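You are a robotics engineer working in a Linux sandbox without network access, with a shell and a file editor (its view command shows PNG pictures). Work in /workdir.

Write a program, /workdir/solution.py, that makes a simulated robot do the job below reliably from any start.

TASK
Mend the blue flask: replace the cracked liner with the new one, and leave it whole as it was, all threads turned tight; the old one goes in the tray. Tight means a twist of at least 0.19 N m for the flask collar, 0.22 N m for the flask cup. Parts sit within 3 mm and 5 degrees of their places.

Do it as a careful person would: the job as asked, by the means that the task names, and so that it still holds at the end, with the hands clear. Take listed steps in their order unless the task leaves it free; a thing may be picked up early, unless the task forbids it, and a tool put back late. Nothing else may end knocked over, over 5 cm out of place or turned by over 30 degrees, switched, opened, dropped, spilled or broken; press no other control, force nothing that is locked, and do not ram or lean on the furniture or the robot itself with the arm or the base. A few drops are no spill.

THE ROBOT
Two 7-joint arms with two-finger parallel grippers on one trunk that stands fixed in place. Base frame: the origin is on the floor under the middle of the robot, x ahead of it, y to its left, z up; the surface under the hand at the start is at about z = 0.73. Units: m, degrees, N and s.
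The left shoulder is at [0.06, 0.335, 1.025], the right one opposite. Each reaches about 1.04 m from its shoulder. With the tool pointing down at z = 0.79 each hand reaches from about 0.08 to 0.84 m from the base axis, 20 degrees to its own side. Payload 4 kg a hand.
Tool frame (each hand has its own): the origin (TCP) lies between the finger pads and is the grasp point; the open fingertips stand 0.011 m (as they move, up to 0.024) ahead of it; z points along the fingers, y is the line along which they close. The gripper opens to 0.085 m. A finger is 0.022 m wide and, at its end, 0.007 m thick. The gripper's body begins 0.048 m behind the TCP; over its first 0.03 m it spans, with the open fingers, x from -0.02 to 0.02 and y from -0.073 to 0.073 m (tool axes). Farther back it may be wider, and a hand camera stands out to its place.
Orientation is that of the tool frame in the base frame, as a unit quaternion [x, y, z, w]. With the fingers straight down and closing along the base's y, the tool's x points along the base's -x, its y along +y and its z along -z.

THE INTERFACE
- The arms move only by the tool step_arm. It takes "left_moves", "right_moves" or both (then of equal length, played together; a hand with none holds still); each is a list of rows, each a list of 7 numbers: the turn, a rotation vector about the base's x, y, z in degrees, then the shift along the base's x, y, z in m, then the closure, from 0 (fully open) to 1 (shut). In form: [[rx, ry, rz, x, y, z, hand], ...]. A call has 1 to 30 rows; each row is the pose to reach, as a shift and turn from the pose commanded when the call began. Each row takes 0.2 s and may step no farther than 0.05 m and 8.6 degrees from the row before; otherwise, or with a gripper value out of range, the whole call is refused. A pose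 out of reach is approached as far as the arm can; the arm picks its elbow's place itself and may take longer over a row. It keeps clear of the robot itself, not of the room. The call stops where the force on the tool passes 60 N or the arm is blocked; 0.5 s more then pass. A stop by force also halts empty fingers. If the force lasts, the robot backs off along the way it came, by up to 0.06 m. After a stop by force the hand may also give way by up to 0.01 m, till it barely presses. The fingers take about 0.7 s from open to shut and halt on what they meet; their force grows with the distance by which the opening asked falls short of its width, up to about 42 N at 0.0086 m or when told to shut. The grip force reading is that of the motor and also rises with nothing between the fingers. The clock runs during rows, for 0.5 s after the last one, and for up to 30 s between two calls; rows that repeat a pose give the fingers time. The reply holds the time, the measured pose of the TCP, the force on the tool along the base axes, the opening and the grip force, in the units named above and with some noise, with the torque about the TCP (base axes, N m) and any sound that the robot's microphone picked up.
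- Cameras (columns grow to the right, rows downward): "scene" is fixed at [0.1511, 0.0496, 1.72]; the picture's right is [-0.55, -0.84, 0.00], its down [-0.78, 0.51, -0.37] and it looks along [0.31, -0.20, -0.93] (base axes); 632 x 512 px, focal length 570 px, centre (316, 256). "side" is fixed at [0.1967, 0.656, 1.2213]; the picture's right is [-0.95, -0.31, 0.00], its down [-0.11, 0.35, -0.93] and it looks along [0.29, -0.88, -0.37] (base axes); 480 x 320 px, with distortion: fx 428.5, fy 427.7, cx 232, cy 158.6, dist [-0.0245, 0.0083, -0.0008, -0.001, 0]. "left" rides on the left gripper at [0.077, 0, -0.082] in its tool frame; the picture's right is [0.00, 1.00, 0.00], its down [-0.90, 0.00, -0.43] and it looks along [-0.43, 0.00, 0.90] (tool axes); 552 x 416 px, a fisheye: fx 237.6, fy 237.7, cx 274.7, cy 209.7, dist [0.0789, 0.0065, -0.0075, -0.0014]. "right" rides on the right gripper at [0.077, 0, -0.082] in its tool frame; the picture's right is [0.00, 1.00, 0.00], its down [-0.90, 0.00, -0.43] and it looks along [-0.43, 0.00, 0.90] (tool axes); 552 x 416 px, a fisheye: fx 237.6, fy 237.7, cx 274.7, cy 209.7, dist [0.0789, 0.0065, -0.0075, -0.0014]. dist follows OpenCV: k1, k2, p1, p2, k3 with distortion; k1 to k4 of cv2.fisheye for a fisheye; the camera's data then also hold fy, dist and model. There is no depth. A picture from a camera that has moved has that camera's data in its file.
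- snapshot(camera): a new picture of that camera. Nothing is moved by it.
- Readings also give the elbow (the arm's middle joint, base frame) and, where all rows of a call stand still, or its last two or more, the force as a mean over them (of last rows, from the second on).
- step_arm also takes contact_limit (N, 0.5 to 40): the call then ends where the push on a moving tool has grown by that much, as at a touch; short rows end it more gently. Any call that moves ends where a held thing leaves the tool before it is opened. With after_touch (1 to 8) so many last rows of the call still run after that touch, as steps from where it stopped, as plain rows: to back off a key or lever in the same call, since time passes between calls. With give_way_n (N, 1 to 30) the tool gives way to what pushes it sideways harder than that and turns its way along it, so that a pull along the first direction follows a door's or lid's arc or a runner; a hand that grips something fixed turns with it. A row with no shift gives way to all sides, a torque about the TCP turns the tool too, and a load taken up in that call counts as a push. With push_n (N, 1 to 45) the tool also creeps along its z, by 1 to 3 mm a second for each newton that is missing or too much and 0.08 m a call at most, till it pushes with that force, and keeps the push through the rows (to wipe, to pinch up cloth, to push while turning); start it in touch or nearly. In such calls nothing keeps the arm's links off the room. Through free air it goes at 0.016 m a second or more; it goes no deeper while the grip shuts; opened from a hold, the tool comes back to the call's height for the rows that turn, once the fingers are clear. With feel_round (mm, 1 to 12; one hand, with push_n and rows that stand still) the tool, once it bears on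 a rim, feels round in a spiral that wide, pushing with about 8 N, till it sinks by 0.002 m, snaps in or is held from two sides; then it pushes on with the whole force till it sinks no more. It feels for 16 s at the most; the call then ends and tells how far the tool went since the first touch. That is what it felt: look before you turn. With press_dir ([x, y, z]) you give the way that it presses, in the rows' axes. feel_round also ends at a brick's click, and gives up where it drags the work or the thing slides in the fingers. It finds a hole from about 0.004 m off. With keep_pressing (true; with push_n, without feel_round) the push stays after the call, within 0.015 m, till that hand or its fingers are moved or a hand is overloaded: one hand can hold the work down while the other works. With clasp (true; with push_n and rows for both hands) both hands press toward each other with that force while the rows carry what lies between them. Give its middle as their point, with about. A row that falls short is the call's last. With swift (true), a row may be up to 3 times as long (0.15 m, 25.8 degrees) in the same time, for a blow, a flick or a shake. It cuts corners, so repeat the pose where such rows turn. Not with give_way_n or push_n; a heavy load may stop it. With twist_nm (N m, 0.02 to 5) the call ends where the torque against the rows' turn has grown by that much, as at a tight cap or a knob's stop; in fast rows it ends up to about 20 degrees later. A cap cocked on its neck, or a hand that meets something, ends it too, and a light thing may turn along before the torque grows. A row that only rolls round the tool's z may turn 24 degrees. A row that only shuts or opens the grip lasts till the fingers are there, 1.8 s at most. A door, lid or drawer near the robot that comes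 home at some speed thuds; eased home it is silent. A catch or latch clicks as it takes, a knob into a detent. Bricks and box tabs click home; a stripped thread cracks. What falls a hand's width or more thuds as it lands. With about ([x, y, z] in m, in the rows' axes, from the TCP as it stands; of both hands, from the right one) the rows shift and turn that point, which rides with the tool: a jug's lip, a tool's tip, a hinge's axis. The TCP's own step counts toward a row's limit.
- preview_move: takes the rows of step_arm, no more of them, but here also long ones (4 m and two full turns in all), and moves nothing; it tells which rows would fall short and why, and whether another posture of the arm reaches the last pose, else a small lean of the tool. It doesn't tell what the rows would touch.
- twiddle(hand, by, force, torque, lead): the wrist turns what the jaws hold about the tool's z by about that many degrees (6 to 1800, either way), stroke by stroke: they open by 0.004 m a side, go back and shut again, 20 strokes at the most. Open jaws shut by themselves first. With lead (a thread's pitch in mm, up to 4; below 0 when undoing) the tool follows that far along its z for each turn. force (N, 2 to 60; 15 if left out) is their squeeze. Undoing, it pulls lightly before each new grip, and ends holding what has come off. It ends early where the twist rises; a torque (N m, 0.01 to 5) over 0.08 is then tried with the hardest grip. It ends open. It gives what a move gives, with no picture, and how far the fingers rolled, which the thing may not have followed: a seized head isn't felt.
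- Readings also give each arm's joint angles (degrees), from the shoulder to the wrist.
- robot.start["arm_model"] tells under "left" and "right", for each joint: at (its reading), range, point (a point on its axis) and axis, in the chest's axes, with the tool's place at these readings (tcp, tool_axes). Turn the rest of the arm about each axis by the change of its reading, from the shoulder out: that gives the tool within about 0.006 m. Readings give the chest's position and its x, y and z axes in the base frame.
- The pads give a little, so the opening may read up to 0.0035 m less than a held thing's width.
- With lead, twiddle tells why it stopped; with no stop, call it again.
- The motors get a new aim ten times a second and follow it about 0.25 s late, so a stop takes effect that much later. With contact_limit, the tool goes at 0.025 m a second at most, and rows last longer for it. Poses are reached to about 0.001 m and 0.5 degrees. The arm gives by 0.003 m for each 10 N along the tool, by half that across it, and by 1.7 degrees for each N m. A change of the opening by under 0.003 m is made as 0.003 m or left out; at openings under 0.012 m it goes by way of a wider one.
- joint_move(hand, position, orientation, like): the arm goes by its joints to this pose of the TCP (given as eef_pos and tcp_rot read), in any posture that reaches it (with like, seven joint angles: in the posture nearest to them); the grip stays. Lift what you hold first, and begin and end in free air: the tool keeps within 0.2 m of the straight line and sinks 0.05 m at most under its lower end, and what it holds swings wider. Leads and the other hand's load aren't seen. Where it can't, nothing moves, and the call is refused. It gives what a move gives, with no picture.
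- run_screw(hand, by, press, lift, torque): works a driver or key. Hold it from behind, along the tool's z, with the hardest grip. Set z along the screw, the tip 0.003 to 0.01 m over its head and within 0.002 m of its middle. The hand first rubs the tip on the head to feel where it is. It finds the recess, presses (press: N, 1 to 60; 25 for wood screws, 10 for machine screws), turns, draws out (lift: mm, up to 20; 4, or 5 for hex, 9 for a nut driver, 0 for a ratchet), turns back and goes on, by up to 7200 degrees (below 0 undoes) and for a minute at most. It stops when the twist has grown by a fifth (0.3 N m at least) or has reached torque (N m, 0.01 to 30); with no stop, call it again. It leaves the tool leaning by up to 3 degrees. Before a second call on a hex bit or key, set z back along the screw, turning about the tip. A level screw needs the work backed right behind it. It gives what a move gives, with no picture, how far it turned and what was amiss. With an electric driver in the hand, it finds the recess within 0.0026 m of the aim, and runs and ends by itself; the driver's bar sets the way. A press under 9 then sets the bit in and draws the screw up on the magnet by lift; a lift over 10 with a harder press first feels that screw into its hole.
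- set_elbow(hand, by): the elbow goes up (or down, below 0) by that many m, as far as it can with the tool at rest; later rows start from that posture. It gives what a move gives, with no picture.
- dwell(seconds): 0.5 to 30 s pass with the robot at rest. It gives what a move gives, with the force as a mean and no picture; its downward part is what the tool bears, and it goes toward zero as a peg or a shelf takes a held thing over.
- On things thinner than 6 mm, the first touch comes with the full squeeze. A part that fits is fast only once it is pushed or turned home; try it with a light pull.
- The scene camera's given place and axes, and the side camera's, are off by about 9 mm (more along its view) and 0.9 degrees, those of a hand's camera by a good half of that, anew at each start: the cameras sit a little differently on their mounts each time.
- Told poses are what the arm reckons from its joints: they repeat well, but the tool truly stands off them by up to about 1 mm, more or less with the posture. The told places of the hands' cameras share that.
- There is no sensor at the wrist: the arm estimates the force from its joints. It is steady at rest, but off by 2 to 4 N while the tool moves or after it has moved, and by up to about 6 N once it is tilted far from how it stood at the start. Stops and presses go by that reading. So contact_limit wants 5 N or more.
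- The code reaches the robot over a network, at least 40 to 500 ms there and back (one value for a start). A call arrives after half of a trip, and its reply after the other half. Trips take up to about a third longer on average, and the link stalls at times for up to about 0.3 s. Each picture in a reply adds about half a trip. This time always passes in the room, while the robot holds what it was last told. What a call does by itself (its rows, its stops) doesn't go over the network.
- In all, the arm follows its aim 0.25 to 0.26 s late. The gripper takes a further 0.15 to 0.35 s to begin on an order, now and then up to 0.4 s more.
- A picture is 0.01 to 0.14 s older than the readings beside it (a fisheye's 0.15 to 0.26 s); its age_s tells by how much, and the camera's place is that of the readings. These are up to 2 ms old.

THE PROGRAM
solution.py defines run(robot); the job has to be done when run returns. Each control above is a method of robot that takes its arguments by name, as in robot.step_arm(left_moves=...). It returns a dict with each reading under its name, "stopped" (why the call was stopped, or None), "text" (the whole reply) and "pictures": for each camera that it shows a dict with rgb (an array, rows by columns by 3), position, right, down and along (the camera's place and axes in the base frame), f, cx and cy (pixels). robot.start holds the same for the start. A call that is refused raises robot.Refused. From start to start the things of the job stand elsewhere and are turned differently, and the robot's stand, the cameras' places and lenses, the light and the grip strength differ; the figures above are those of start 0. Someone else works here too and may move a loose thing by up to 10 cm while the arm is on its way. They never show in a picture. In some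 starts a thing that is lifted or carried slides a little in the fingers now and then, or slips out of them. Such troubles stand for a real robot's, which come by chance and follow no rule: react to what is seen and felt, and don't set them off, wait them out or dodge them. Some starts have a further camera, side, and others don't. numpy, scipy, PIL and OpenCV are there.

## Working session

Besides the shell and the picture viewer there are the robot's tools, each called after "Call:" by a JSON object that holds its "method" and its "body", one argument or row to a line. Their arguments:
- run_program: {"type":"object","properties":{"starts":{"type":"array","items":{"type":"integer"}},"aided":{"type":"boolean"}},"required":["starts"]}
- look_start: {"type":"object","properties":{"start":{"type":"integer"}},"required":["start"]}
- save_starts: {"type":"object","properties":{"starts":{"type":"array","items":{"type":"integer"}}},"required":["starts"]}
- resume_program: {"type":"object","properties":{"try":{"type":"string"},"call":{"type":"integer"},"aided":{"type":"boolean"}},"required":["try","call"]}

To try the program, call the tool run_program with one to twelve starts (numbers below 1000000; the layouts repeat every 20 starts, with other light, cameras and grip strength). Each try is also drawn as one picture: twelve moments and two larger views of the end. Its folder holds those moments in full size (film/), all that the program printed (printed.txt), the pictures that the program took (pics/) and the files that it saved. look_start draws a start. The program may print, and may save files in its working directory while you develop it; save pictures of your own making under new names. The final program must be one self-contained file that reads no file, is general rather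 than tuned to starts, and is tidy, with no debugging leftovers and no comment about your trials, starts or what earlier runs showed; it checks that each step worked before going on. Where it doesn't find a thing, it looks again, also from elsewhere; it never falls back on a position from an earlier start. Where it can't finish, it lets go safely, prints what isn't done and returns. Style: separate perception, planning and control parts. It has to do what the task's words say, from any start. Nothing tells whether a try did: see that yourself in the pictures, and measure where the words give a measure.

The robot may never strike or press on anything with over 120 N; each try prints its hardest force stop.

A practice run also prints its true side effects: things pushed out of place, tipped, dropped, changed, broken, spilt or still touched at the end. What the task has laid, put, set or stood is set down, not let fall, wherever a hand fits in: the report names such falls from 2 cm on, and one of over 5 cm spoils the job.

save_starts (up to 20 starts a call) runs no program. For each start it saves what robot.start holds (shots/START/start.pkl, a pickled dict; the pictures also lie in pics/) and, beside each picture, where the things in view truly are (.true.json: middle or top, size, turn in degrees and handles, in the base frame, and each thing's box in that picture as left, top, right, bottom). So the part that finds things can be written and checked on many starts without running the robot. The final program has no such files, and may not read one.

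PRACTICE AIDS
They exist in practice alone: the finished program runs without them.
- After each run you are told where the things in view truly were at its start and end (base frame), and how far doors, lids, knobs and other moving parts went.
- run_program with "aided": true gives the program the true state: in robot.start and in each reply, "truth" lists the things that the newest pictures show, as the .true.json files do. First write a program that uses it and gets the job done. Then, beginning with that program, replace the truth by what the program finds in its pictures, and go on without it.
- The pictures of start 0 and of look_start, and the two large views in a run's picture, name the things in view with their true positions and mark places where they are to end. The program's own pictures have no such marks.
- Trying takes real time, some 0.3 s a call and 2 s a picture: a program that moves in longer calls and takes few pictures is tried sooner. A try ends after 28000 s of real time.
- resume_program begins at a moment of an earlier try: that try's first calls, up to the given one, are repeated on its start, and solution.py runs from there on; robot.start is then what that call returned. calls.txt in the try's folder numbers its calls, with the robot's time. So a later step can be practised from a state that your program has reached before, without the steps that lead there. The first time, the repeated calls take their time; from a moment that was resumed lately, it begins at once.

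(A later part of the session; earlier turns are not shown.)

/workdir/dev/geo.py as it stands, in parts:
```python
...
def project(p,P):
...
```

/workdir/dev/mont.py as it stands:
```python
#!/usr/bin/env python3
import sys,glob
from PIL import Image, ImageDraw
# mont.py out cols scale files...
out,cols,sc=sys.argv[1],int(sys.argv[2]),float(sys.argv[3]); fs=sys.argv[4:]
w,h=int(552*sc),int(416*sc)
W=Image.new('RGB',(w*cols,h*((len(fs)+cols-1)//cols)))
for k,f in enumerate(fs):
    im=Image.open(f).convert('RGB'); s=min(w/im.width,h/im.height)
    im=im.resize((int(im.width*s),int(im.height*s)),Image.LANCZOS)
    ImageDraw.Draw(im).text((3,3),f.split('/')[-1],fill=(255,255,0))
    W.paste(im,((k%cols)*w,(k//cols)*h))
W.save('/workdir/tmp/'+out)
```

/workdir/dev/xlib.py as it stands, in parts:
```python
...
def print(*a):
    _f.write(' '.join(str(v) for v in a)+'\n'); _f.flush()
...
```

```bash
cd /workdir; cat > dev/rec.py <<'E'
import json,glob,os,numpy as np
from PIL import Image
def load_run(d,rgb=True):
    """list of calls; pictures get rgb"""
    L=[json.loads(l) for l in open(d+'/calls.jsonl')]
    files=sorted(glob.glob(d+'/pics/*.png'),key=lambda f:int(os.path.basename(f).split('_')[0]))
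    first={os.path.basename(f)[4:-4]:f for f in files if os.path.basename(f).startswith('000_')}
    rest=[f for f in files if not os.path.basename(f).startswith('000_')]
    k=0
    for c in L:
        if c['call']=='say': continue
        for cam,p in (c['reply'].get('pictures') or {}).items():
            if c['call']=='start': f=first.get(cam)
            else:
                f=rest[k] if k<len(rest) else None; k+=1
                if f: assert f.endswith(cam+'.png'),(f,cam)
            p['file']=f
            for key in ('position','right','down','along','dist'):
                if key in p: p[key]=np.array(p[key])
            if rgb and f: p['rgb']=np.array(Image.open(f).convert('RGB'))
    return L
def truths(L):
    T={}
    for c in L:
        if c['call']=='say': continue
        for t in c['reply'].get('truth') or []:
            if 'centre' in t: T[t['name']]=t
    return T
E
python - <<'E'
import sys; sys.path.insert(0,'/workdir/dev')
from rec import *
for s in range(100,110):
    L=load_run(f'/workdir/runs/012_start{s}',False)
    for c in L:
        if c['call'] in('step_arm','joint_move'):
            r=c['reply']
            ex=[l for l in r['text'].split('\n') if not l.startswith(('left_','right_','chest','time_s','left joints','right joints','stopped'))]
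            if s in(100,102,103) or ex: print(s,c['call'],r['time_s'],np.round(r['left_joint angles']).astype(int),np.round(r['right_joint angles']).astype(int),r['right_elbow'],ex)
print([ (c['call'],list(c['reply'].get('pictures',{}))) for c in L])
print({k:v for k,v in L[-2]['reply']['pictures']['right'].items()})
E
python dev/mont.py a.png 4 0.9 $(ls runs/012_start104/pics/*{left,right}.png | grep -v 000_| sort -t/ -k4)
```

```text
100 step_arm 3.2 [16 10 -2 90  0 81 72] [ -7  21 -52  83  17  84  45] [0.2038, -0.356, 1.4188] []
100 step_arm 7.0 [ 22  23  12  65  -5  93 -10] [  9  29 -29  57  14  96 -33] [0.2619, -0.305, 1.3928] []
100 step_arm 9.1 [ 33  18  14  87  14  82 -23] [ 17  26 -25  79  26  91 -43] [0.233, -0.284, 1.405] []
100 step_arm 13.3 [  44   12   28   94   -6   76 -105] [  23   17  -11   86    3   77 -125] [0.1708, -0.288, 1.4281] []
100 step_arm 16.4 [ 24  11  28  85 -18 100 -42] [  2  14 -14  81 -14  95 -62] [0.1571, -0.3309, 1.4341] []
100 step_arm 21.0 [ 25   0  20 110 -18  69  46] [ -2   4 -24 106 -15  64  29] [0.0889, -0.3369, 1.4449] []
102 joint_move 6.1 [ 15   5   2  71   0 104 121] [ -2  17 -38  80  11  86 145] [0.18, -0.342, 1.4278] []
102 step_arm 9.6 [20 10  2 90  0 81 72] [ 12  15 -23  83   6  83  55] [0.1681, -0.3128, 1.4309] []
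102 step_arm 14.5 [ 24  23  16  65  -6  94 -10] [ 21  27  -4  58   2  95 -24] [0.238, -0.267, 1.401] []
102 step_arm 17.7 [ 36  18  18  87  13  82 -22] [ 31  24  -2  79  17  88 -35] [0.206, -0.247, 1.4109] []
102 step_arm 22.9 [  45   12   30   94   -6   76 -104] [  41   16   12   87   -3   77 -118] [0.1521, -0.2578, 1.4291] []
102 step_arm 27.0 [ 25  12  29  85 -19 100 -41] [ 21  13  10  82 -19  97 -56] [0.1489, -0.3019, 1.435] []
102 step_arm 32.6 [ 26   0  21 110 -18  69  47] [ 20   3   0 107 -17  65  31] [0.0832, -0.3271, 1.4451] []
103 joint_move 5.8 [ 47  13   8  75  -2  92 141] [  8  -2   1  85   0  97 121] [0.049, -0.337, 1.445] []
103 step_arm 9.4 [37 10 23 90 -4 81 76] [24 14 -7 84  2 82 59] [0.156, -0.2941, 1.4331] []
103 step_arm 13.8 [ 39  25  42  65 -16  95  -1] [ 29  26  10  59  -4  95 -20] [0.2279, -0.244, 1.401] []
103 step_arm 16.7 [ 55  21  46  88   5  80 -12] [ 40  24  12  80  13  87 -30] [0.192, -0.2249, 1.4102] []
103 step_arm 21.5 [ 72  18  68  95 -18  79 -91] [  52   17   28   88   -8   78 -113] [0.1408, -0.236, 1.4272] []
103 step_arm 25.4 [ 46  16  59  85 -24 104 -33] [ 32  13  24  82 -21  98 -54] [0.1441, -0.2839, 1.4341] []
103 step_arm 30.6 [ 53   0  48 110 -18  69  46] [ 32   3  13 107 -18  65  33] [0.083, -0.322, 1.4451] []
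[('start', ['scene', 'right', 'left', 'side']), ('joint_move', []), ('step_arm', []), ('snapshot', ['left']), ('snapshot', ['right']), ('step_arm', []), ('snapshot', ['left']), ('snapshot', ['right']), ('step_arm', []), ('snapshot', ['left']), ('snapshot', ['right']), ('step_arm', []), ('snapshot', ['left']), ('snapshot', ['right']), ('step_arm', []), ('snapshot', ['left']), ('snapshot', ['right']), ('step_arm', []), ('snapshot', ['left']), ('snapshot', ['right']), ('snapshot', ['scene'])]
{'position': array([ 0.4136, -0.1011,  1.1336]), 'right': array([ 0.7049, -0.6799, -0.2024]), 'down': array([-0.6418, -0.7328,  0.2261]), 'along': array([-0.302 , -0.0295, -0.9529]), 'f': 237.6, 'cx': 274.7, 'cy': 209.7, 'fy': 237.7, 'dist': array([ 0.0789,  0.0065, -0.0075, -0.0014]), 'model': 'fisheye', 'age_s': 0.228, 'file': '/workdir/runs/012_start109/pics/023_right.png'}
```

View /workdir/tmp/a.png

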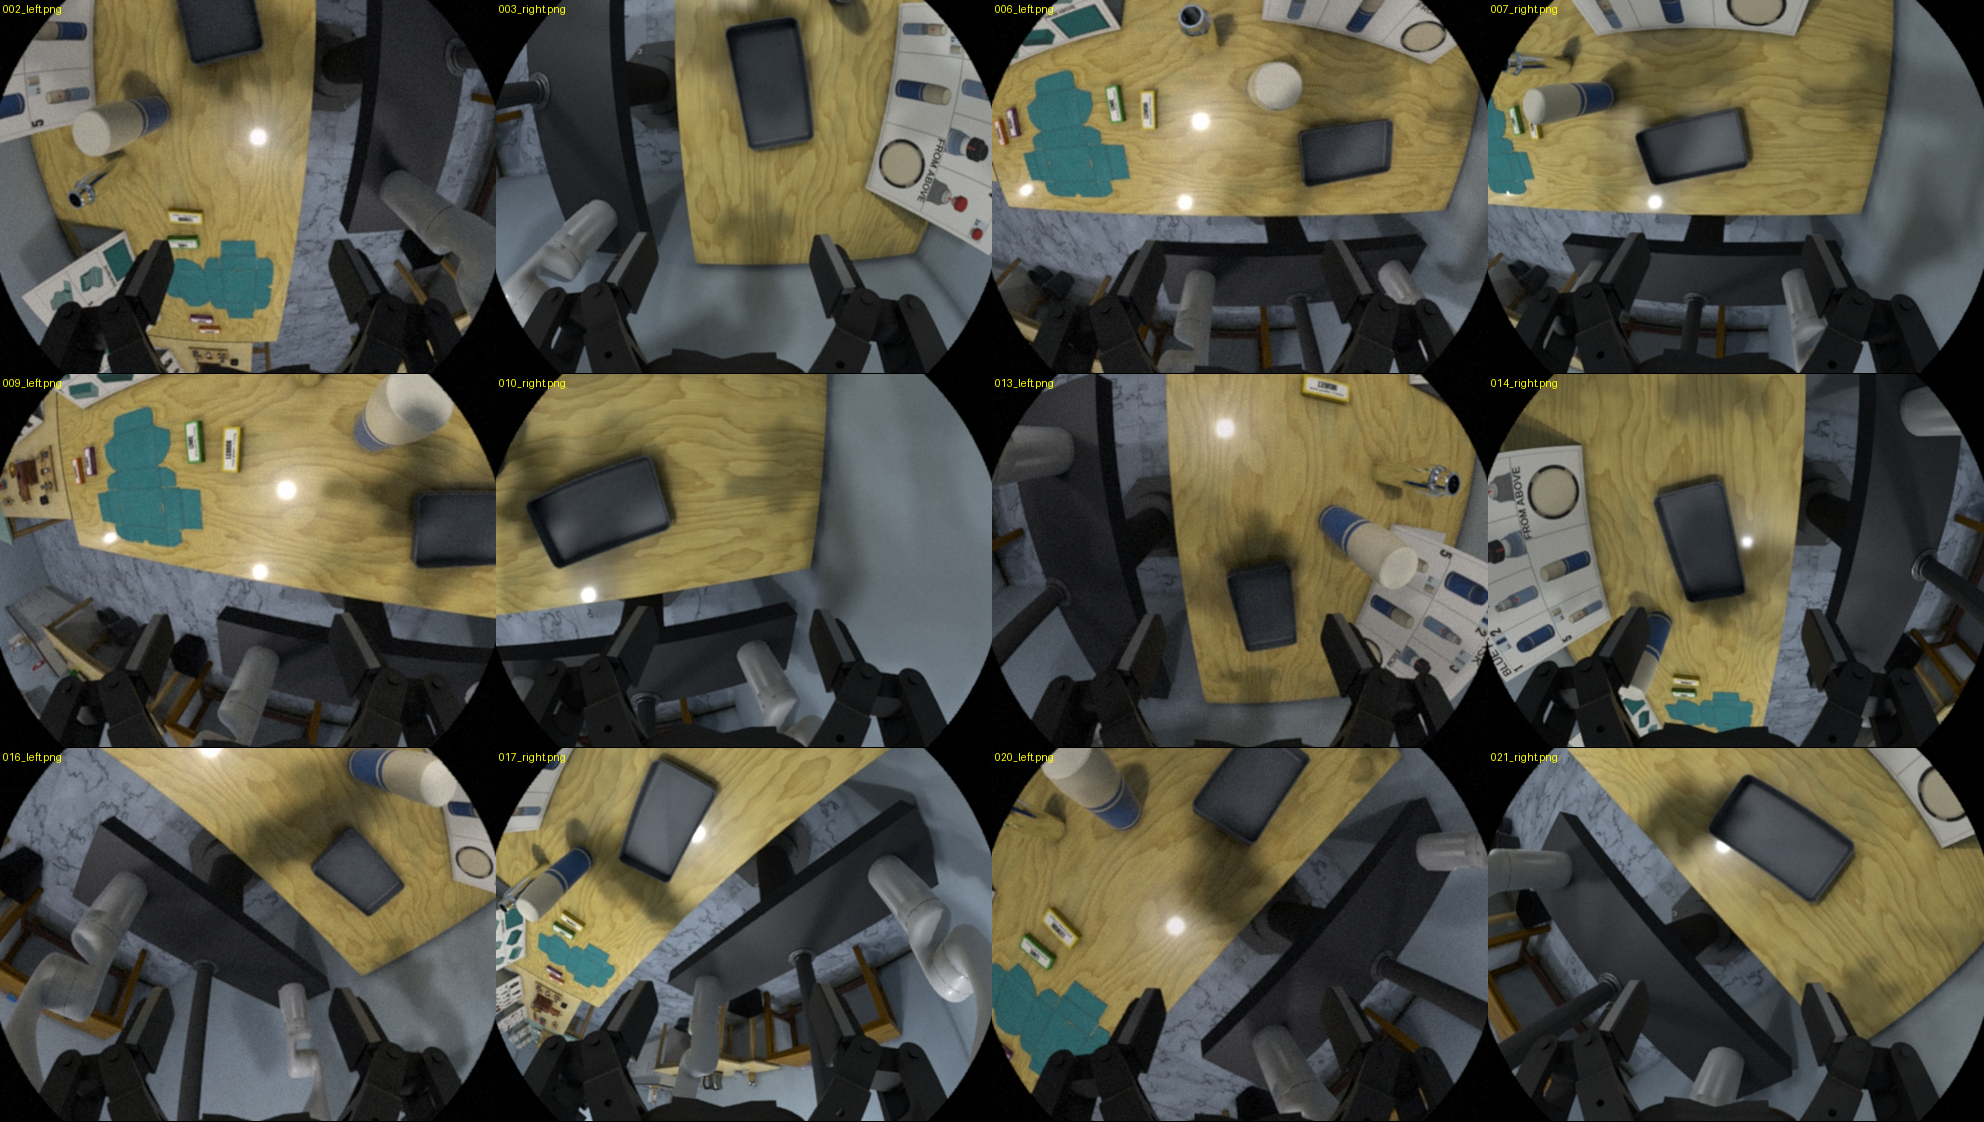

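```bash
cd /workdir; cat > dev/col.py <<'E'
import sys; sys.path.insert(0,'/workdir/dev')
from rec import *; import geo, cv2
np.set_printoptions(suppress=True,precision=2,linewidth=220)
def samp(p,P):
    uv=geo.project(p,P); ok=np.isfinite(uv).all(1)&(uv[:,0]>40)&(uv[:,0]<510)&(uv[:,1]>3)&(uv[:,1]<250)
    im=cv2.GaussianBlur(p['rgb'].astype(np.float32),(0,0),1.0)
    u=uv[ok].round().astype(int); return im[u[:,1],u[:,0]]
for s in range(100,110):
    L=load_run(f'/workdir/runs/012_start{s}'); T=truths(L)
    for cam in('left','right'):
        P=[c['reply']['pictures'][cam] for c in L if c['call']!='say' and cam in c['reply'].get('pictures',{})]
        f=np.array(T['flask casing']['centre']); t=np.array(T['tray']['centre'])
        g=np.random.default_rng(0)
        C={k:[] for k in('wood','blue','cream','tray')}
        for p in P:
            C['wood'].append(samp(p,np.c_[g.uniform(.36,.56,400),g.uniform(-.3,.3,400),np.full(400,.73)]))
            d=p['position'][:2]-f[:2]; 
            if np.linalg.norm(d)>0.12:
                d/=np.linalg.norm(d); C['blue'].append(samp(p,np.c_[np.tile(f[:2]+.032*d,(20,1)),np.linspace(.77,.82,20)]))
            C['cream'].append(samp(p,np.c_[f[:2]+g.uniform(-.012,.012,(20,2)),np.full(20,.936)]))
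            C['tray'].append(samp(p,np.c_[t[:2]+g.uniform(-.03,.03,(20,2)),np.full(20,.734)]))
        out=[]
        for k,v in C.items():
            v=np.log(np.vstack(v)+8); F=np.c_[v[:,0]-v[:,1],v[:,1]-v[:,2],v[:,1]]
            m=np.median(F,0)
            if k=='wood': w=m; out.append(f'wood {m} mad {np.median(abs(F-m),0)}')
            else: out.append(f'{k} {m-w}')
        print(s,cam[0],' '.join(out))
E
python dev/col.py
```

```text
100 l wood [0.13 0.5  4.75] mad [0.02 0.05 0.17] blue [-0.46 -0.86 -0.74] cream [-0.09 -0.4   0.34] tray [-0.17 -0.55 -0.55]
100 r wood [0.09 0.43 4.84] mad [0.02 0.06 0.17] blue [-0.31 -0.69 -0.86] cream [-0.09 -0.37  0.41] tray [-0.17 -0.51 -0.58]
101 l wood [0.08 0.41 4.9 ] mad [0.02 0.09 0.32] blue [-0.3  -0.66 -0.59] cream [-0.09 -0.36  0.11] tray [-0.17 -0.51 -0.6 ]
101 r wood [0.09 0.4  4.81] mad [0.03 0.09 0.29] blue [-0.36 -0.72 -0.83] cream [-0.09 -0.35  0.19] tray [-0.15 -0.49 -0.45]
102 l wood [0.07 0.39 4.69] mad [0.03 0.08 0.26] blue [-0.31 -0.67 -0.68] cream [-0.09 -0.35  0.2 ] tray [-0.16 -0.5  -0.4 ]
102 r wood [-0.08  0.27  4.64] mad [0.03 0.11 0.24] blue [-0.38 -0.66 -0.77] cream [-0.08 -0.29  0.46] tray [-0.14 -0.43 -0.17]
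103 l wood [0.07 0.46 4.86] mad [0.02 0.06 0.2 ] blue [-0.5  -0.85 -0.57] cream [-0.08 -0.38  0.29] tray [-0.17 -0.53 -0.52]
103 r wood [0.07 0.43 4.76] mad [0.02 0.09 0.25] blue [-0.18 -0.52 -0.68] cream [-0.08 -0.34  0.45] tray [-0.16 -0.48 -0.66]
104 l wood [0.11 0.44 4.73] mad [0.03 0.08 0.3 ] blue [-0.36 -0.76 -0.56] cream [-0.08 -0.36  0.4 ] tray [-0.16 -0.51 -0.49]
104 r wood [0.08 0.41 4.75] mad [0.03 0.1  0.25] blue [-0.45 -0.78 -0.91] cream [-0.08 -0.34  0.42] tray [-0.15 -0.48 -0.39]
105 l wood [0.1  0.42 4.8 ] mad [0.02 0.11 0.25] blue [-0.23 -0.61 -0.43] cream [-0.1  -0.33  0.01] tray [-0.16 -0.47 -0.45]
105 r wood [0.13 0.43 4.62] mad [0.03 0.12 0.26] blue [-0.36 -0.67 -0.74] cream [-0.09 -0.29  0.36] tray [-0.14 -0.42 -0.12]
106 l wood [0.05 0.42 4.91] mad [0.02 0.08 0.2 ] blue [-0.5  -0.83 -0.86] cream [-0.07 -0.34  0.32] tray [-0.16 -0.5  -0.55]
106 r wood [0.07 0.43 4.91] mad [0.02 0.08 0.21] blue [-0.29 -0.67 -0.87] cream [-0.08 -0.35  0.3 ] tray [-0.15 -0.49 -0.46]
107 l wood [0.08 0.39 4.71] mad [0.02 0.09 0.28] blue [-0.51 -0.83 -0.57] cream [-0.08 -0.34  0.34] tray [-0.16 -0.49 -0.41]
107 r wood [0.06 0.33 4.7 ] mad [0.03 0.13 0.25] blue [-0.33 -0.64 -0.7 ] cream [-0.08 -0.28  0.47] tray [-0.13 -0.42 -0.2 ]
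108 l wood [0.07 0.45 4.63] mad [0.02 0.06 0.26] blue [-0.4  -0.76 -0.63] cream [-0.08 -0.36  0.57] tray [-0.16 -0.51 -0.37]
108 r wood [0.09 0.42 4.53] mad [0.02 0.09 0.24] blue [-0.39 -0.71 -0.75] cream [-0.07 -0.34  0.79] tray [-0.14 -0.47 -0.18]
109 l wood [0.05 0.39 4.92] mad [0.02 0.09 0.2 ] blue [-0.29 -0.65 -0.65] cream [-0.09 -0.34  0.21] tray [-0.16 -0.5  -0.5 ]
109 r wood [0.12 0.4  4.9 ] mad [0.03 0.1  0.23] blue [-0.32 -0.69 -0.73] cream [-0.08 -0.33  0.51] tray [-0.14 -0.46 -0.29]
```

```bash
cd /workdir; cat > src/a_head.py <<'E'
"""Mend the blue flask: swap its cracked liner for the new one and screw it together again.

The left hand holds the casing from the side while the right hand works from above.
The file has five parts: known shapes, perception, planning, control and the job itself.
Lengths are in metres and angles in degrees, in the robot's base frame.
"""
from dataclasses import dataclass
from functools import cached_property
from itertools import combinations

import cv2
import numpy as np
from scipy import ndimage, sparse
from scipy.optimize import least_squares, minimize
from scipy.spatial.transform import Rotation


def say(*a):
    pass


# ======================================================================================
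# Known shapes
# ======================================================================================

TABLE_GUESS = 0.73
UP = np.array([0.0, 0.0, 1.0])
FULL_GAP = 0.085
CAMERA_IN_TOOL = np.array([0.077, 0.0, -0.082])
CAMERA_AXES_IN_TOOL = np.array([[0.0, 1.0, 0.0], [-0.902, 0.0, -0.432], [-0.432, 0.0, 0.902]])


def wrap(angle):
    return (angle + 180.0) % 360.0 - 180.0


def heading(angle):
    return np.array([np.cos(np.radians(angle)), np.sin(np.radians(angle))])


def rotation(vector):
    return Rotation.from_rotvec(vector, degrees=True).as_matrix()


def at(xy, z):
    return np.array([xy[0], xy[1], z], float)


def hand_boxes(gap):
    """The gripper as boxes (low corner, high corner) in the tool frame, at a finger gap."""
    tip = 0.0245 - 0.0135 * (gap / FULL_GAP) ** 3
    half = gap / 2
    boxes = [((-0.022, -0.040, -0.090), (0.022, 0.040, -0.046))]
    for side in (-1, 1):
        for inner, outer, back, front, width in ((half, half + 0.012, tip - 0.040, tip, 0.012),
                                                 (half + 0.002, half + 0.031, tip - 0.062, tip - 0.036, 0.020),
                                                 (0.012, half + 0.031, -0.085, tip - 0.052, 0.020)):
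            low, high = sorted((side * inner, side * outer))
            boxes.append(((-width, low, back), (width, high, front)))
    return np.array(boxes)


def box_points(box, step):
    """Points on the faces of a box."""
    axes = [np.linspace(low, high, int(np.ceil((high - low) / step)) + 1) for low, high in zip(*box)]
    points = np.stack(np.meshgrid(*axes, indexing="ij"), -1).reshape(-1, 3)
    return points[(np.isclose(points, box[0]) | np.isclose(points, box[1])).any(1)]
E
cat > src/b_view.py <<'E'


# ======================================================================================
# Perception: pictures and the calibration of the hand cameras
# ======================================================================================

def ramp(value, low, high):
    """0 at low and beyond, 1 at high and beyond."""
    return np.clip((value - low) / (high - low), 0.0, 1.0)


class Camera:
    """What is learnt about a hand camera: how it sits on its mount and how it sees wood."""

    def __init__(self):
        self.mount = np.zeros(6)
        self.wood = np.zeros(2)


class View:
    """One picture of a hand camera, placed in the base frame."""

    def __init__(self, picture, camera, gap):
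        self.picture, self.camera, self.gap = picture, camera, gap
        self.told_origin = np.array(picture["position"], float)
        self.told_axes = Rotation.from_matrix([picture[k] for k in ("right", "down", "along")]).as_matrix()
        self.focal = np.array([picture["f"], picture["fy"]])
        self.centre = np.array([picture["cx"], picture["cy"]])
        self.log = cv2.GaussianBlur(np.log(picture["rgb"].astype(np.float32) + 8), (0, 0), 0.7)
        self.place(camera.mount)

    def place(self, mount):
        self.origin = self.told_origin + mount[3:] @ self.told_axes
        self.axes = rotation(mount[:3]).T @ self.told_axes

    def distort(self, angle):
        return angle * np.polyval([*self.picture["dist"][::-1], 1.0], angle * angle)

    def project(self, points):
        local = (points - self.origin) @ self.axes.T
        spread = np.hypot(local[..., 0], local[..., 1]) + 1e-9
        angle = np.minimum(np.arctan2(spread, local[..., 2]), 1.45)
        return self.centre + self.focal * local[..., :2] * (self.distort(angle) / spread)[..., None]

    def bearings(self, pixels):
        """Unit rays through pixels, in the camera's own axes."""
        flat = (pixels - self.centre) / self.focal
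        spread = np.linalg.norm(flat, axis=-1) + 1e-9
        angles = np.linspace(0, 1.4, 600)
        angle = np.interp(spread, self.distort(angles), angles)
        return np.concatenate([flat * (np.sin(angle) / spread)[..., None], np.cos(angle)[..., None]], -1)

    def read(self, image, pixels):
        """Values of an image at pixels of any shape; zero outside it."""
        flat = pixels.reshape(-1, 2).astype(np.float32)
        padded = np.resize(flat, (-(-len(flat) // 1024), 1024, 2))
        values = cv2.remap(image, padded, None, cv2.INTER_LINEAR)
        return values.reshape(-1, *image.shape[2:])[:len(flat)].reshape(*pixels.shape[:-1], *image.shape[2:])

    @cached_property
    def clear(self):
        """1 where the picture shows the room, 0 on the hand's own fingers and outside the lens."""
        mask = np.zeros(self.log.shape[:2], np.uint8)
        cv2.circle(mask, tuple(self.centre.round().astype(int)), 268, 1, -1)
        for box in hand_boxes(self.gap):
            points = (box_points(box, 0.01) - CAMERA_IN_TOOL) @ CAMERA_AXES_IN_TOOL.T
            pixels = self.project(self.told_origin + points @ self.told_axes)
            cv2.fillConvexPoly(mask, cv2.convexHull(pixels.round().astype(np.int32)), 0)
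        return cv2.erode(mask, np.ones((7, 7)), borderValue=0).astype(np.float32)

    @cached_property
    def chroma(self):
        """Red against green and green against blue."""
        return -np.diff(cv2.GaussianBlur(self.log, (0, 0), 0.8), axis=2)

    @cached_property
    def colours(self):
        """How much each pixel looks like each material, from 0 to 1."""
        red, yellow = np.moveaxis(self.chroma - self.camera.wood.astype(np.float32), 2, 0)
        wood = ramp(yellow, -0.28, -0.16) * ramp(abs(red), 0.17, 0.10)
        light = self.log[..., 1]
        shade = light - np.percentile(light[self.clear > 0], 80)
        pale = ramp(yellow, -0.14, -0.24) * ramp(yellow, -0.70, -0.60) * ramp(abs(red + 0.12), 0.26, 0.18)
        return {"wood": wood,
                "other": 1 - wood,
                "blue": ramp(yellow, -0.62, -0.78) * ramp(red, -0.18, -0.30),
                "red": ramp(red, 0.25, 0.45),
                "cream": pale * ramp(yellow + red, -0.72, -0.58) * ramp(shade, -0.9, -0.5),
                "grey": pale * ramp(shade, -0.1, -0.4),
                "black": (1 - wood) * ramp(shade, -0.6, -1.0)}


class Grid:
    """Square cells over the part of the table that the hands can work on."""

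    def __init__(self, step, low=(0.12, -0.66), high=(0.92, 0.66)):
        self.step, self.low = step, np.array(low)
        self.xy = np.stack(np.meshgrid(*[np.arange(a, b, step) for a, b in zip(low, high)], indexing="ij"), -1)

    def points(self, z):
        return np.dstack([self.xy, np.full(self.xy.shape[:2], z)])

    def read(self, image, xy):
        cells = np.moveaxis((np.asarray(xy) - self.low) / self.step, -1, 0)
        values = ndimage.map_coordinates(image, cells.reshape(2, -1), order=1, mode="nearest")
        return values.reshape(cells.shape[1:])


def learn_wood(views):
    """The commonest colour of the table top in the pictures of one camera."""
    points = Grid(0.01, (0.36, -0.3), (0.56, 0.3)).points(TABLE_GUESS)
    samples = []
    for view in views:
        pixels = view.project(points)
        samples.append(view.read(view.chroma, pixels)[view.read(view.clear, pixels) > 0.99])
    samples = np.concatenate(samples)
    return np.median(samples[samples[:, 1] > np.percentile(samples[:, 1], 45)], axis=0)


def grain_map(view, grid, table):
    """The wood grain as seen from straight above, and where it is seen well."""
    points = grid.points(table)
    pixels = view.project(points)
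    light = view.read(view.log.mean(2), pixels)
    near = np.linalg.norm(points - view.origin, axis=2) < 1.55 * (view.origin[2] - table)
    good = ((view.read(view.colours["wood"] * view.clear, pixels) > 0.5) & near).astype(np.float32)
    good = cv2.erode(cv2.medianBlur(good, 5), np.ones((5, 5)))
    mean = cv2.GaussianBlur(light * good, (0, 0), 3.5) / (cv2.GaussianBlur(good, (0, 0), 3.5) + 1e-6)
    return cv2.GaussianBlur(np.clip(light - mean, -0.08, 0.08) * good, (0, 0), 0.7), good


def match_grain(first, second, reach, half=20):
    """Cells of the first grain map, where they lie in the second, and the 2x2 weight of each match."""
    (grain_a, good_a), (grain_b, good_b) = first, second
    shared = cv2.blur(good_a * good_b, (2 * half + 1,) * 2)
    edge, matches = half + reach, []
    for row in range(edge, shared.shape[0] - edge - 1, 3 * half // 2):
        for col in range(edge, shared.shape[1] - edge - 1, 3 * half // 2):
            if shared[row, col] < 0.75:
                continue
            score = cv2.matchTemplate(grain_b[row - edge:row + edge + 1, col - edge:col + edge + 1],
                                      grain_a[row - half:row + half + 1, col - half:col + half + 1],
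                                      cv2.TM_CCORR_NORMED)
            i, j = np.unravel_index(score.argmax(), score.shape)
            if score[i, j] < 0.45 or min(i, j) == 0 or max(i, j) == 2 * reach:
                continue
            s = score[i - 1:i + 2, j - 1:j + 2].astype(float)
            cross = (s[0, 2] + s[2, 0] - s[0, 0] - s[2, 2]) / 4
            curve = np.array([[2 * s[1, 1] - s[0, 1] - s[2, 1], cross], [cross, 2 * s[1, 1] - s[1, 0] - s[1, 2]]])
            if np.linalg.eigvalsh(curve)[0] < 0.01:
                continue
            peak = np.linalg.solve(curve, [(s[2, 1] - s[0, 1]) / 2, (s[1, 2] - s[1, 0]) / 2])
            if abs(peak).max() < 1.5:
                cell = np.array([row, col])
                matches.append((cell, cell + peak + (i - reach, j - reach),
                                np.linalg.cholesky(curve / np.trace(curve) * 2).T))
    return matches


def calibrate(views):
    """Fits the cameras' mounts and the table's height so that the grain agrees between the views.

    Returns the table's height and the number of grain patches that agree within a millimetre.
    """
    cameras = list({id(view.camera): view.camera for view in views}.values())
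    owner = np.array([cameras.index(view.camera) for view in views])
    told_origin = np.array([view.told_origin for view in views])
    told_axes = np.array([view.told_axes for view in views])
    mount_spread = np.array([0.6, 0.6, 0.6, 0.004, 0.004, 0.004])
    pose_spread = np.array([0.04, 0.04, 0.04, 0.0003, 0.0003, 0.0003])
    grid, unknowns = Grid(0.0016), np.zeros(1 + 6 * len(cameras) + 6 * len(views))

    def unpack(x):
        mounts = x[1:1 + 6 * len(cameras)].reshape(-1, 6) * mount_spread
        return TABLE_GUESS + 0.005 * x[0], mounts, mounts[owner] + x[-6 * len(views):].reshape(-1, 6) * pose_spread

    def misfit(x):
        table, _, poses = unpack(x)
        origins = told_origin + np.einsum("ni,nij->nj", poses[:, 3:], told_axes)
        axes = np.einsum("nji,njk->nik", rotation(poses[:, :3]), told_axes)
        rays = np.einsum("mpi,mpij->mpj", bearings, axes[pairs])
        hits = origins[pairs] + rays * ((table - origins[pairs][..., 2]) / rays[..., 2])[..., None]
        return np.einsum("mij,mj->mi", weights, hits[:, 0, :2] - hits[:, 1, :2])

    for reach in (14, 4):
        table = unpack(unknowns)[0]
        maps = [grain_map(view, grid, table) for view in views]
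        pairs, bearings, weights = [], [], []
        for pair in combinations(range(len(views)), 2):
            for *cells, weight in match_grain(maps[pair[0]], maps[pair[1]], reach):
                pairs.append(pair)
                weights.append(weight)
                bearings.append([views[k].bearings(views[k].project(at(grid.low + grid.step * cell, table)))
                                 for k, cell in zip(pair, cells)])
        if len(pairs) < 30:
            return table, 0
        pairs, bearings, weights = np.array(pairs), np.array(bearings), np.array(weights)
        for tolerance in (0.006, 0.002, 0.0008, 0.0005):
            errors = misfit(unknowns)
            trust = 1 / np.sqrt(1 + (errors ** 2).sum(1, keepdims=True) / tolerance ** 2) / (1.5 * tolerance)
            slopes = np.array([((misfit(unknowns + 1e-3 * step) - errors) * trust).ravel() / 1e-3
                               for step in np.eye(len(unknowns))])
            unknowns = unknowns - np.linalg.solve(slopes @ slopes.T + np.eye(len(unknowns)),
                                                  slopes @ (errors * trust).ravel() + unknowns)
        table, mounts, _ = unpack(unknowns)
        for camera, mount in zip(cameras, mounts):
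            camera.mount = mount
        for view in views:
            view.place(view.camera.mount)
    say('calib', len(pairs), np.median(np.linalg.norm(misfit(unknowns), axis=1)) * 1000, unknowns[-6 * len(views):].reshape(-1, 6).std(0))
    return table, int((np.linalg.norm(misfit(unknowns), axis=1) < 0.001).sum())
E
cat > dev/lib.py <<'E'
import sys,glob,time; sys.path.insert(0,'/workdir/dev')
from rec import *
for _f in sorted(glob.glob('/workdir/src/*.py')): exec(compile(open(_f).read(),_f,'exec'))
say=print
np.set_printoptions(suppress=True,precision=2,linewidth=220)
def views_of(L,cams=None):
    cams=cams or {'left':Camera(),'right':Camera()}; V=[]; gap={}
    for c in L:
        if c['call']=='say': continue
        for h in cams:
            gap[h]=c['reply'].get(h+'_finger_gap',gap.get(h))
            p=(c['reply'].get('pictures') or {}).get(h)
            if p and 'rgb' in p:
                v=View(p,cams[h],gap[h]); v.hand=h; v.call=c; V.append(v)
    return V,cams
def save(im,name='a.png'): Image.fromarray(np.clip(im,0,255).astype(np.uint8)).save('/workdir/tmp/'+name)
def tile(ims,cols):
    ims=list(ims)+[ims[0]*0]*(-len(ims)%cols)
    return np.vstack([np.hstack(ims[i:i+cols]) for i in range(0,len(ims),cols)])
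E
cat > dev/t1.py <<'E'
exec(open('/workdir/dev/lib.py').read())
for s in range(100,110):
    L=load_run(f'/workdir/runs/012_start{s}'); V,C=views_of(L); t0=time.time()
    for h in C: C[h].wood=learn_wood([v for v in V if v.hand==h])
    r=calibrate(V)
    print(s,'table %.4f'%r[0],r[1],C['left'].mount*[1,1,1,1e3,1e3,1e3],C['right'].mount*[1,1,1,1e3,1e3,1e3],'%.1fs'%(time.time()-t0))
    if s==104:
        g=Grid(0.0016); save(tile([np.dstack([128+grain_map(v,g,r[0])[0]*2500]*3)[::-1,::-1] for v in V[2:8]],2))
        save(tile([v.picture['rgb']*(0.5+0.5*v.clear[...,None])+np.dstack([1-v.clear,0*v.clear,0*v.clear])*60 for v in V[2:4]]+[np.dstack([v.colours['wood'],v.colours['cream'],v.colours['blue']])*255 for v in V[2:4]],2),'b.png')
E
python dev/t1.py
```

```text
calib 2511 0.3805813503170243 [0.55 0.59 1.16 0.46 0.35 0.58]
100 table 0.7297 2281 [ 0.62 -0.6   0.06  2.89  5.45  3.39] [ 0.2  -0.27  0.17 -0.45 -6.23  1.41] 5.0s
calib 2655 0.2466085474450024 [0.48 0.61 0.74 0.43 0.38 0.52]
101 table 0.7315 2457 [ 0.27  0.03 -0.12  2.25 -0.74  4.71] [-0.07 -0.39 -0.06 -1.75 -0.88 -2.79] 4.7s
calib 3350 0.25529927645390027 [0.41 0.51 0.64 0.34 0.66 0.63]
102 table 0.7329 3176 [0.38 0.09 0.34 5.31 4.99 9.79] [-0.46 -0.2   0.37  1.07  3.8   8.85] 5.4s
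calib 2895 0.32660944430102207 [0.67 0.48 0.72 0.37 0.44 0.7 ]
103 table 0.7300 2618 [-0.42  0.27  0.34  0.67  5.05 -6.61] [ 0.38  0.46 -0.02  1.68  4.63  5.1 ] 4.9s
calib 2602 0.4061656867948122 [0.64 0.84 0.82 0.62 0.45 1.1 ]
104 table 0.7305 2271 [-0.34  0.03 -0.03 -2.06 -4.53  8.45] [ 0.15 -0.11 -0.45  6.37 -1.24  4.45] 4.4s
calib 2287 0.3314802686328904 [0.68 0.99 0.67 0.78 0.58 0.6 ]
105 table 0.7303 2055 [-0.16  0.3  -0.04 -1.17  0.32  0.79] [ 0.62 -0.54 -0.7  -0.22 -1.77 -6.79] 3.9s
calib 2316 0.3262589636080001 [0.44 0.65 0.57 0.61 0.46 0.51]
106 table 0.7286 2095 [-0.03 -0.18 -0.44  0.08  0.81 -6.  ] [-0.89 -0.41 -0.28 -6.39  1.58 -6.27] 3.8s
calib 2875 0.3679544154912008 [0.45 0.54 0.67 0.31 0.36 0.55]
107 table 0.7319 2472 [ 0.01 -0.41  0.42  0.25 -0.95  4.37] [-0.14  0.06 -0.09  1.75  2.82 -1.94] 4.7s
calib 3277 0.3956402937078274 [0.58 0.52 0.76 0.47 0.52 0.46]
108 table 0.7317 2892 [ 0.13  0.2   0.45  6.79  0.57 -2.02] [-0.16  0.1  -0.09 -4.15 -1.22 -6.01] 4.9s
calib 2572 0.3953705121737378 [0.49 0.86 1.3  0.5  0.56 0.79]
109 table 0.7310 2218 [-0.34 -0.41  0.22  5.39 -0.17  5.78] [ 0.05 -0.05  0.1   1.61 -5.06 -9.16] 4.1s
```

View /workdir/tmp/a.png

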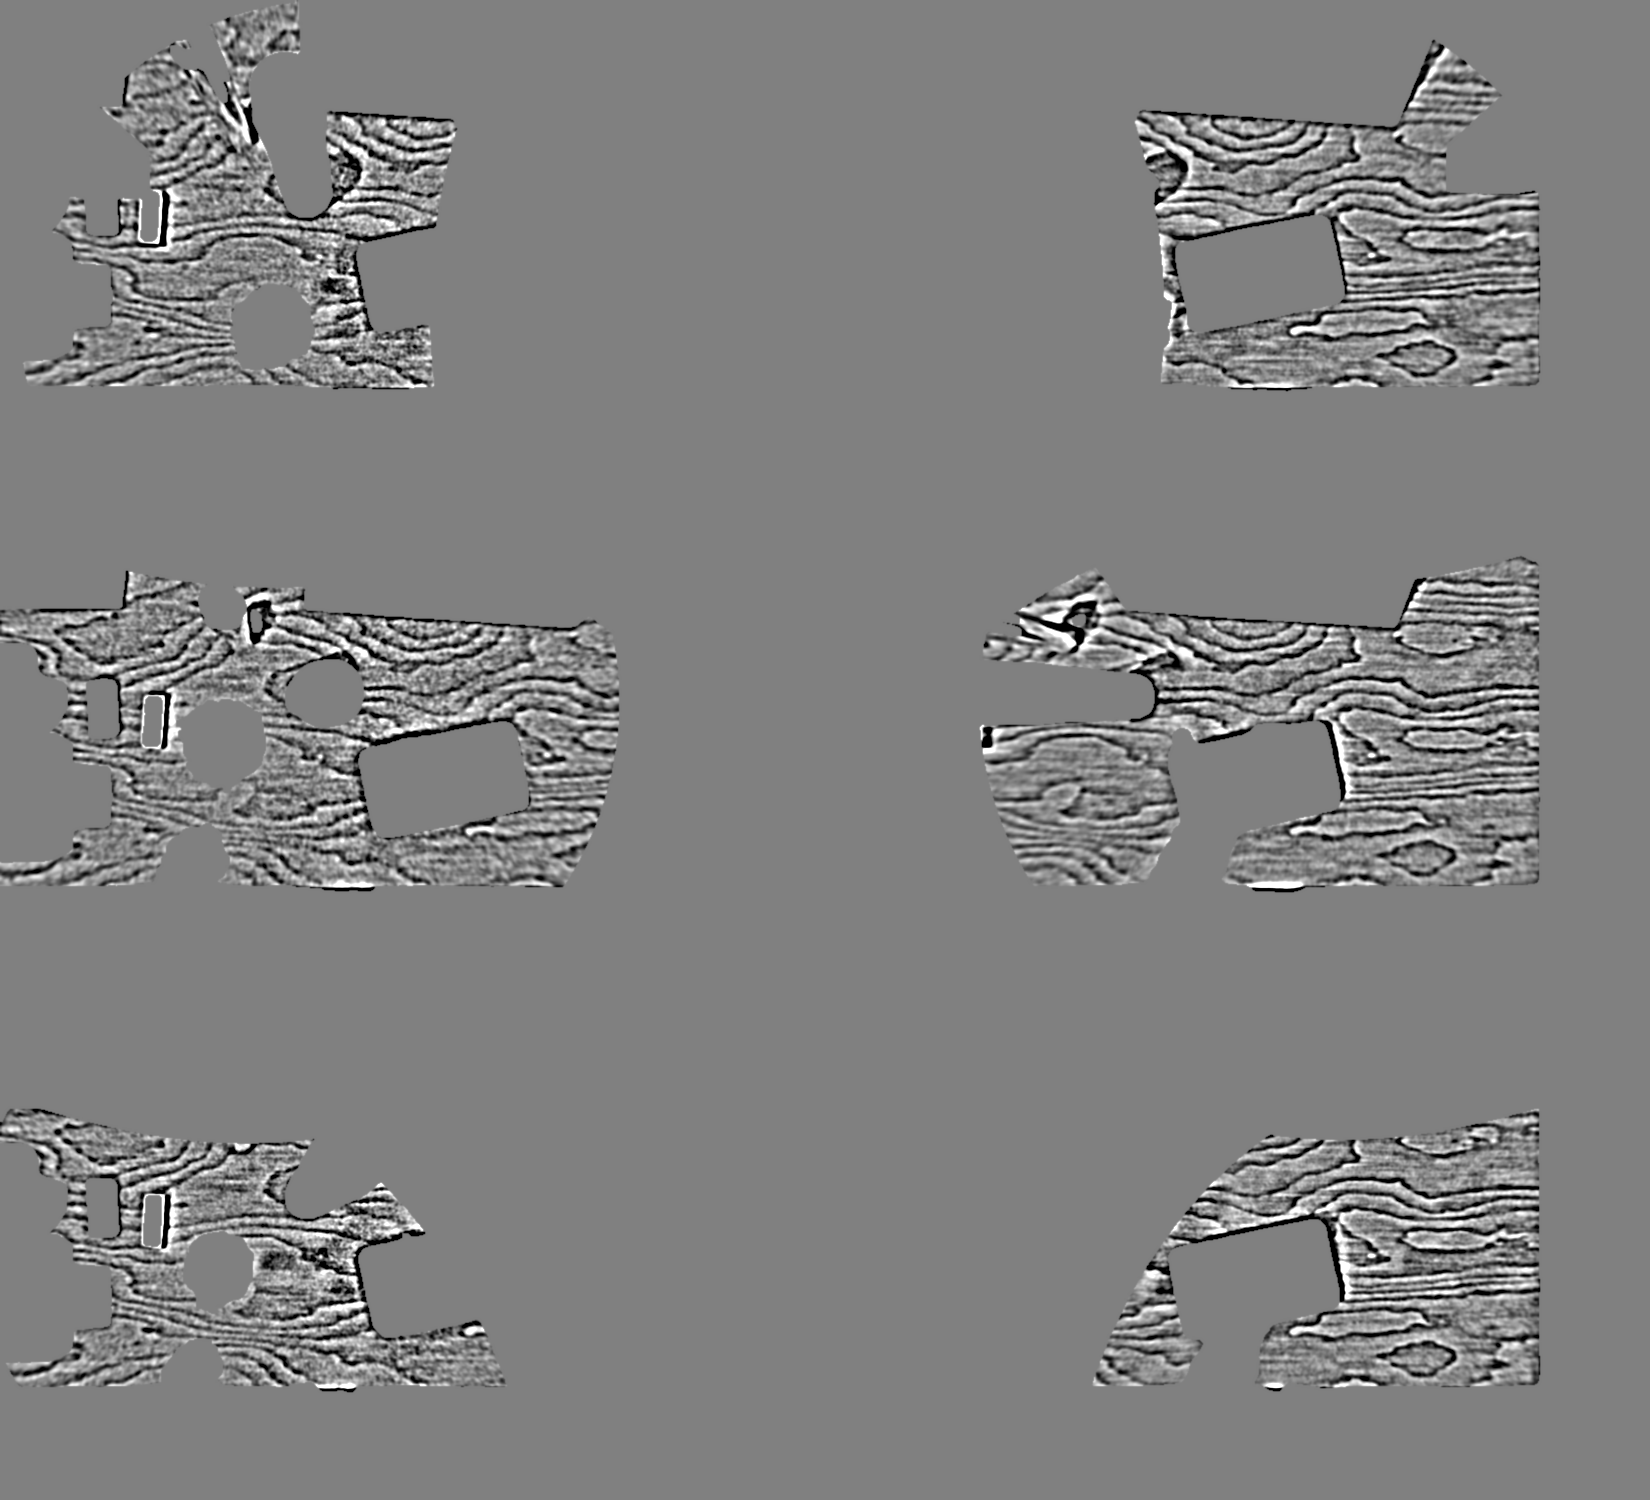

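View /workdir/tmp/b.png

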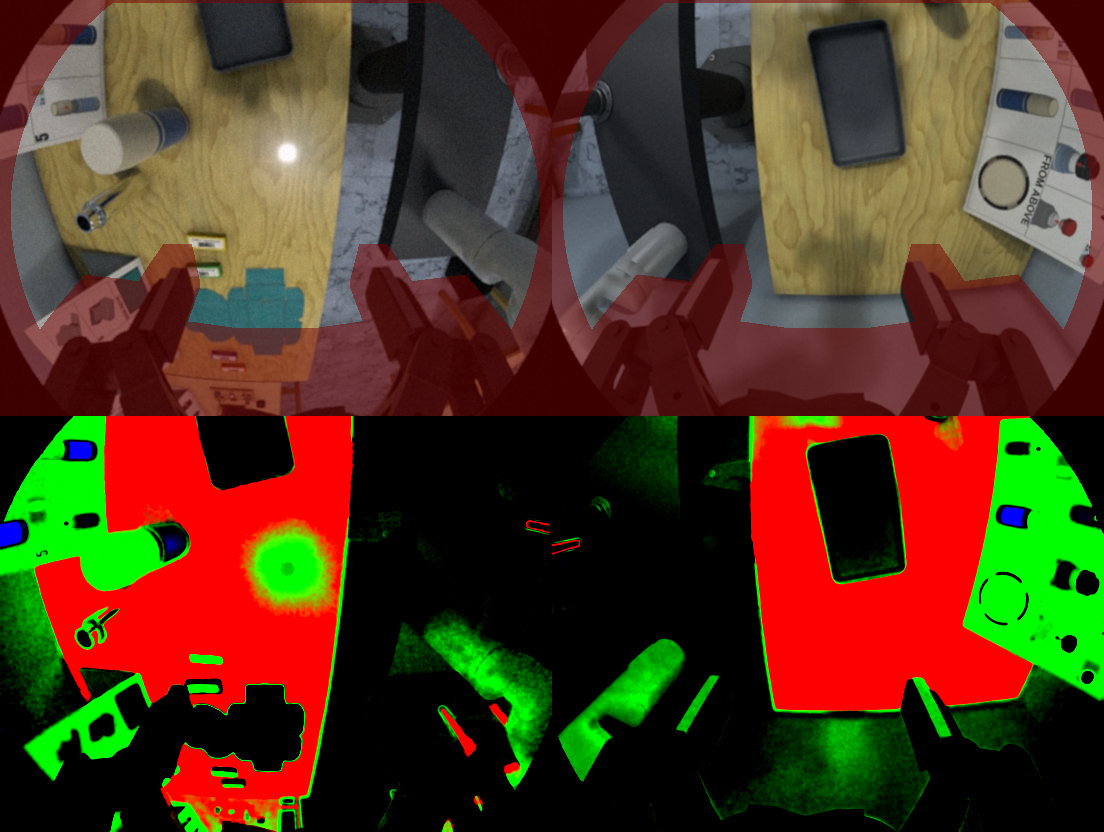

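```bash
cd /workdir; cat > src/e_control.py <<'E'


# ======================================================================================
# Control: the two hands
# ======================================================================================

class Trouble(Exception):
    """A step did not work."""


class Rig:
    """The robot with its newest readings."""

    def __init__(self, robot):
        self.robot, self.readings = robot, dict(robot.start)
        self.left, self.right = Hand(self, "left"), Hand(self, "right")

    def call(self, name, **arguments):
        try:
            reply = getattr(self.robot, name)(**arguments)
        except self.robot.Refused as refusal:
            raise Trouble(f"{name} was refused: {refusal}") from refusal
        self.readings.update(reply)
        return reply

    def move(self, goals, step=0.035, settle=False, **options):
        """Takes hands along straight lines to {hand: (position, orientation)}; tells whether it was stopped."""
        legs = {hand: hand.leg(*goal) for hand, goal in goals.items()}
        count = int(max(1, *(np.ceil(max(np.linalg.norm(shift) / step, (abs(spin) + np.linalg.norm(tilt)) / 8))
                             for shift, spin, tilt in legs.values())))
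        shares, done = [*np.arange(1, count + 1) / count] + [1.0] * settle, 0.0
        for first in range(0, len(shares), 20):
            batch, rows = shares[first:first + 20], {}
            for hand, (shift, spin, tilt) in legs.items():
                turns = [Rotation.from_rotvec(share * spin * UP, degrees=True)
                         * Rotation.from_rotvec(share * tilt, degrees=True) for share in (done, *batch)]
                rows[hand.name + "_moves"] = [
                    [*(turn * turns[0].inv()).as_rotvec(degrees=True), *(shift * (share - done)), hand.closure]
                    for share, turn in zip(batch, turns[1:])]
            if self.call("step_arm", **{key: np.array(r).tolist() for key, r in rows.items()}, **options)["stopped"]:
                return True
            done = batch[-1]
        return False


class Hand:
    """One arm with its gripper and camera."""

    def __init__(self, rig, name):
        self.rig, self.name, self.arm = rig, name, ARMS[name]
        self.camera, self.closure = Camera(), 0.0

    def reading(self, key):
        return np.array(self.rig.readings[f"{self.name}_{key}"], float)

    @property
    def position(self):
        return self.reading("eef_pos")

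    @property
    def orientation(self):
        return Rotation.from_quat(self.reading("tcp_rot")).as_matrix()

    @property
    def gap(self):
        return float(self.reading("finger_gap"))

    def look(self):
        return View(self.rig.call("snapshot", camera=self.name)["pictures"][self.name], self.camera, self.gap)

    def leg(self, position, orientation):
        """Shift, turn about the vertical and remaining tilt to a pose; the wrist goes the way round that is open."""
        now, spin = self.orientation, 0.0
        if max(now[2, 2], orientation[2, 2]) < -0.7:
            wrist = -self.arm.side * self.reading("joint angles")[6]
            roll = wrist + wrap(self.arm.roll(self.position, now) - wrist)
            spin = (self.arm.roll(position, orientation) + self.arm.bearing(position)
                    - roll - self.arm.bearing(self.position))
        tilt = Rotation.from_matrix(rotation(-spin * UP) @ orientation @ now.T).as_rotvec(degrees=True)
        return position - self.position, spin, tilt

    def change_posture(self, position, orientation, joints):
        self.rig.call("joint_move", hand=self.name, position=[float(v) for v in position],
                      orientation=Rotation.from_matrix(orientation).as_quat().tolist(),
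                      like=[float(v) for v in joints])
E
cat > src/d_plan.py <<'E'


# ======================================================================================
# Planning
# ======================================================================================

@dataclass(frozen=True)
class Arm:
    """Reach and orientations of one arm; side is 1 for the left and -1 for the right."""
    side: int

    @property
    def shoulder(self):
        return np.array([0.06, 0.335 * self.side])

    def bearing(self, xy):
        offset = np.asarray(xy)[:2] - self.shoulder
        return np.degrees(np.arctan2(offset[1], offset[0]))

    def down(self, xy, roll):
        """Fingers straight down; at roll 0 the wrist is in the middle of its range."""
        return rotation((self.bearing(xy) + roll) * UP) @ np.diag([1.0, -1.0, -1.0])

    def roll(self, xy, orientation):
        return wrap(np.degrees(np.arctan2(orientation[1, 0], orientation[0, 0])) - self.bearing(xy))

    def upright_joints(self, xy, roll):
        return [-self.side * self.bearing(xy), 20, 0, 75, 0, 90, -self.side * roll]

    def survey_poses(self):
        """Poses from which the table is seen from many sides, heights and slants."""
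        for x, y, z, roll, lean in ((0.42, 0.17, 1.08, 60, (-18, -10)), (0.53, 0.16, 1.12, -25, (0, 0)),
                                    (0.52, 0.20, 1.05, -20, (-24, 0)), (0.46, 0.15, 1.06, -110, (0, 0)),
                                    (0.42, 0.20, 1.08, -40, (0, -24))):
            position = np.array([x, 0.04 + self.side * y, z])
            slant = rotation([self.side * lean[0], lean[1], 0])
            yield position, slant @ self.down(position, -self.side * roll)


ARMS = {"left": Arm(1), "right": Arm(-1)}
E
cat > dev/s2.py <<'E'
def run(robot):
    rig = Rig(robot); hands = (rig.left, rig.right)
    for hand in hands:
        p = hand.position + 0.02 * UP; roll = -hand.arm.side * 100
        hand.change_posture(p, hand.arm.down(p, roll), hand.arm.upright_joints(p, roll))
    for poses in zip(*(hand.arm.survey_poses() for hand in hands)):
        rig.move(dict(zip(hands, poses)), settle=True)
        for hand in hands: hand.look()
E
cat > dev/mk.sh <<'E'
#!/bin/bash
# mk.sh [experiment]: development build with the logging hook
cd /workdir; cat src/*.py "$@" dev/hook.py > solution.py; python -c "import solution"
E
dev/mk.sh dev/s2.py
```

```text
(no output)
```

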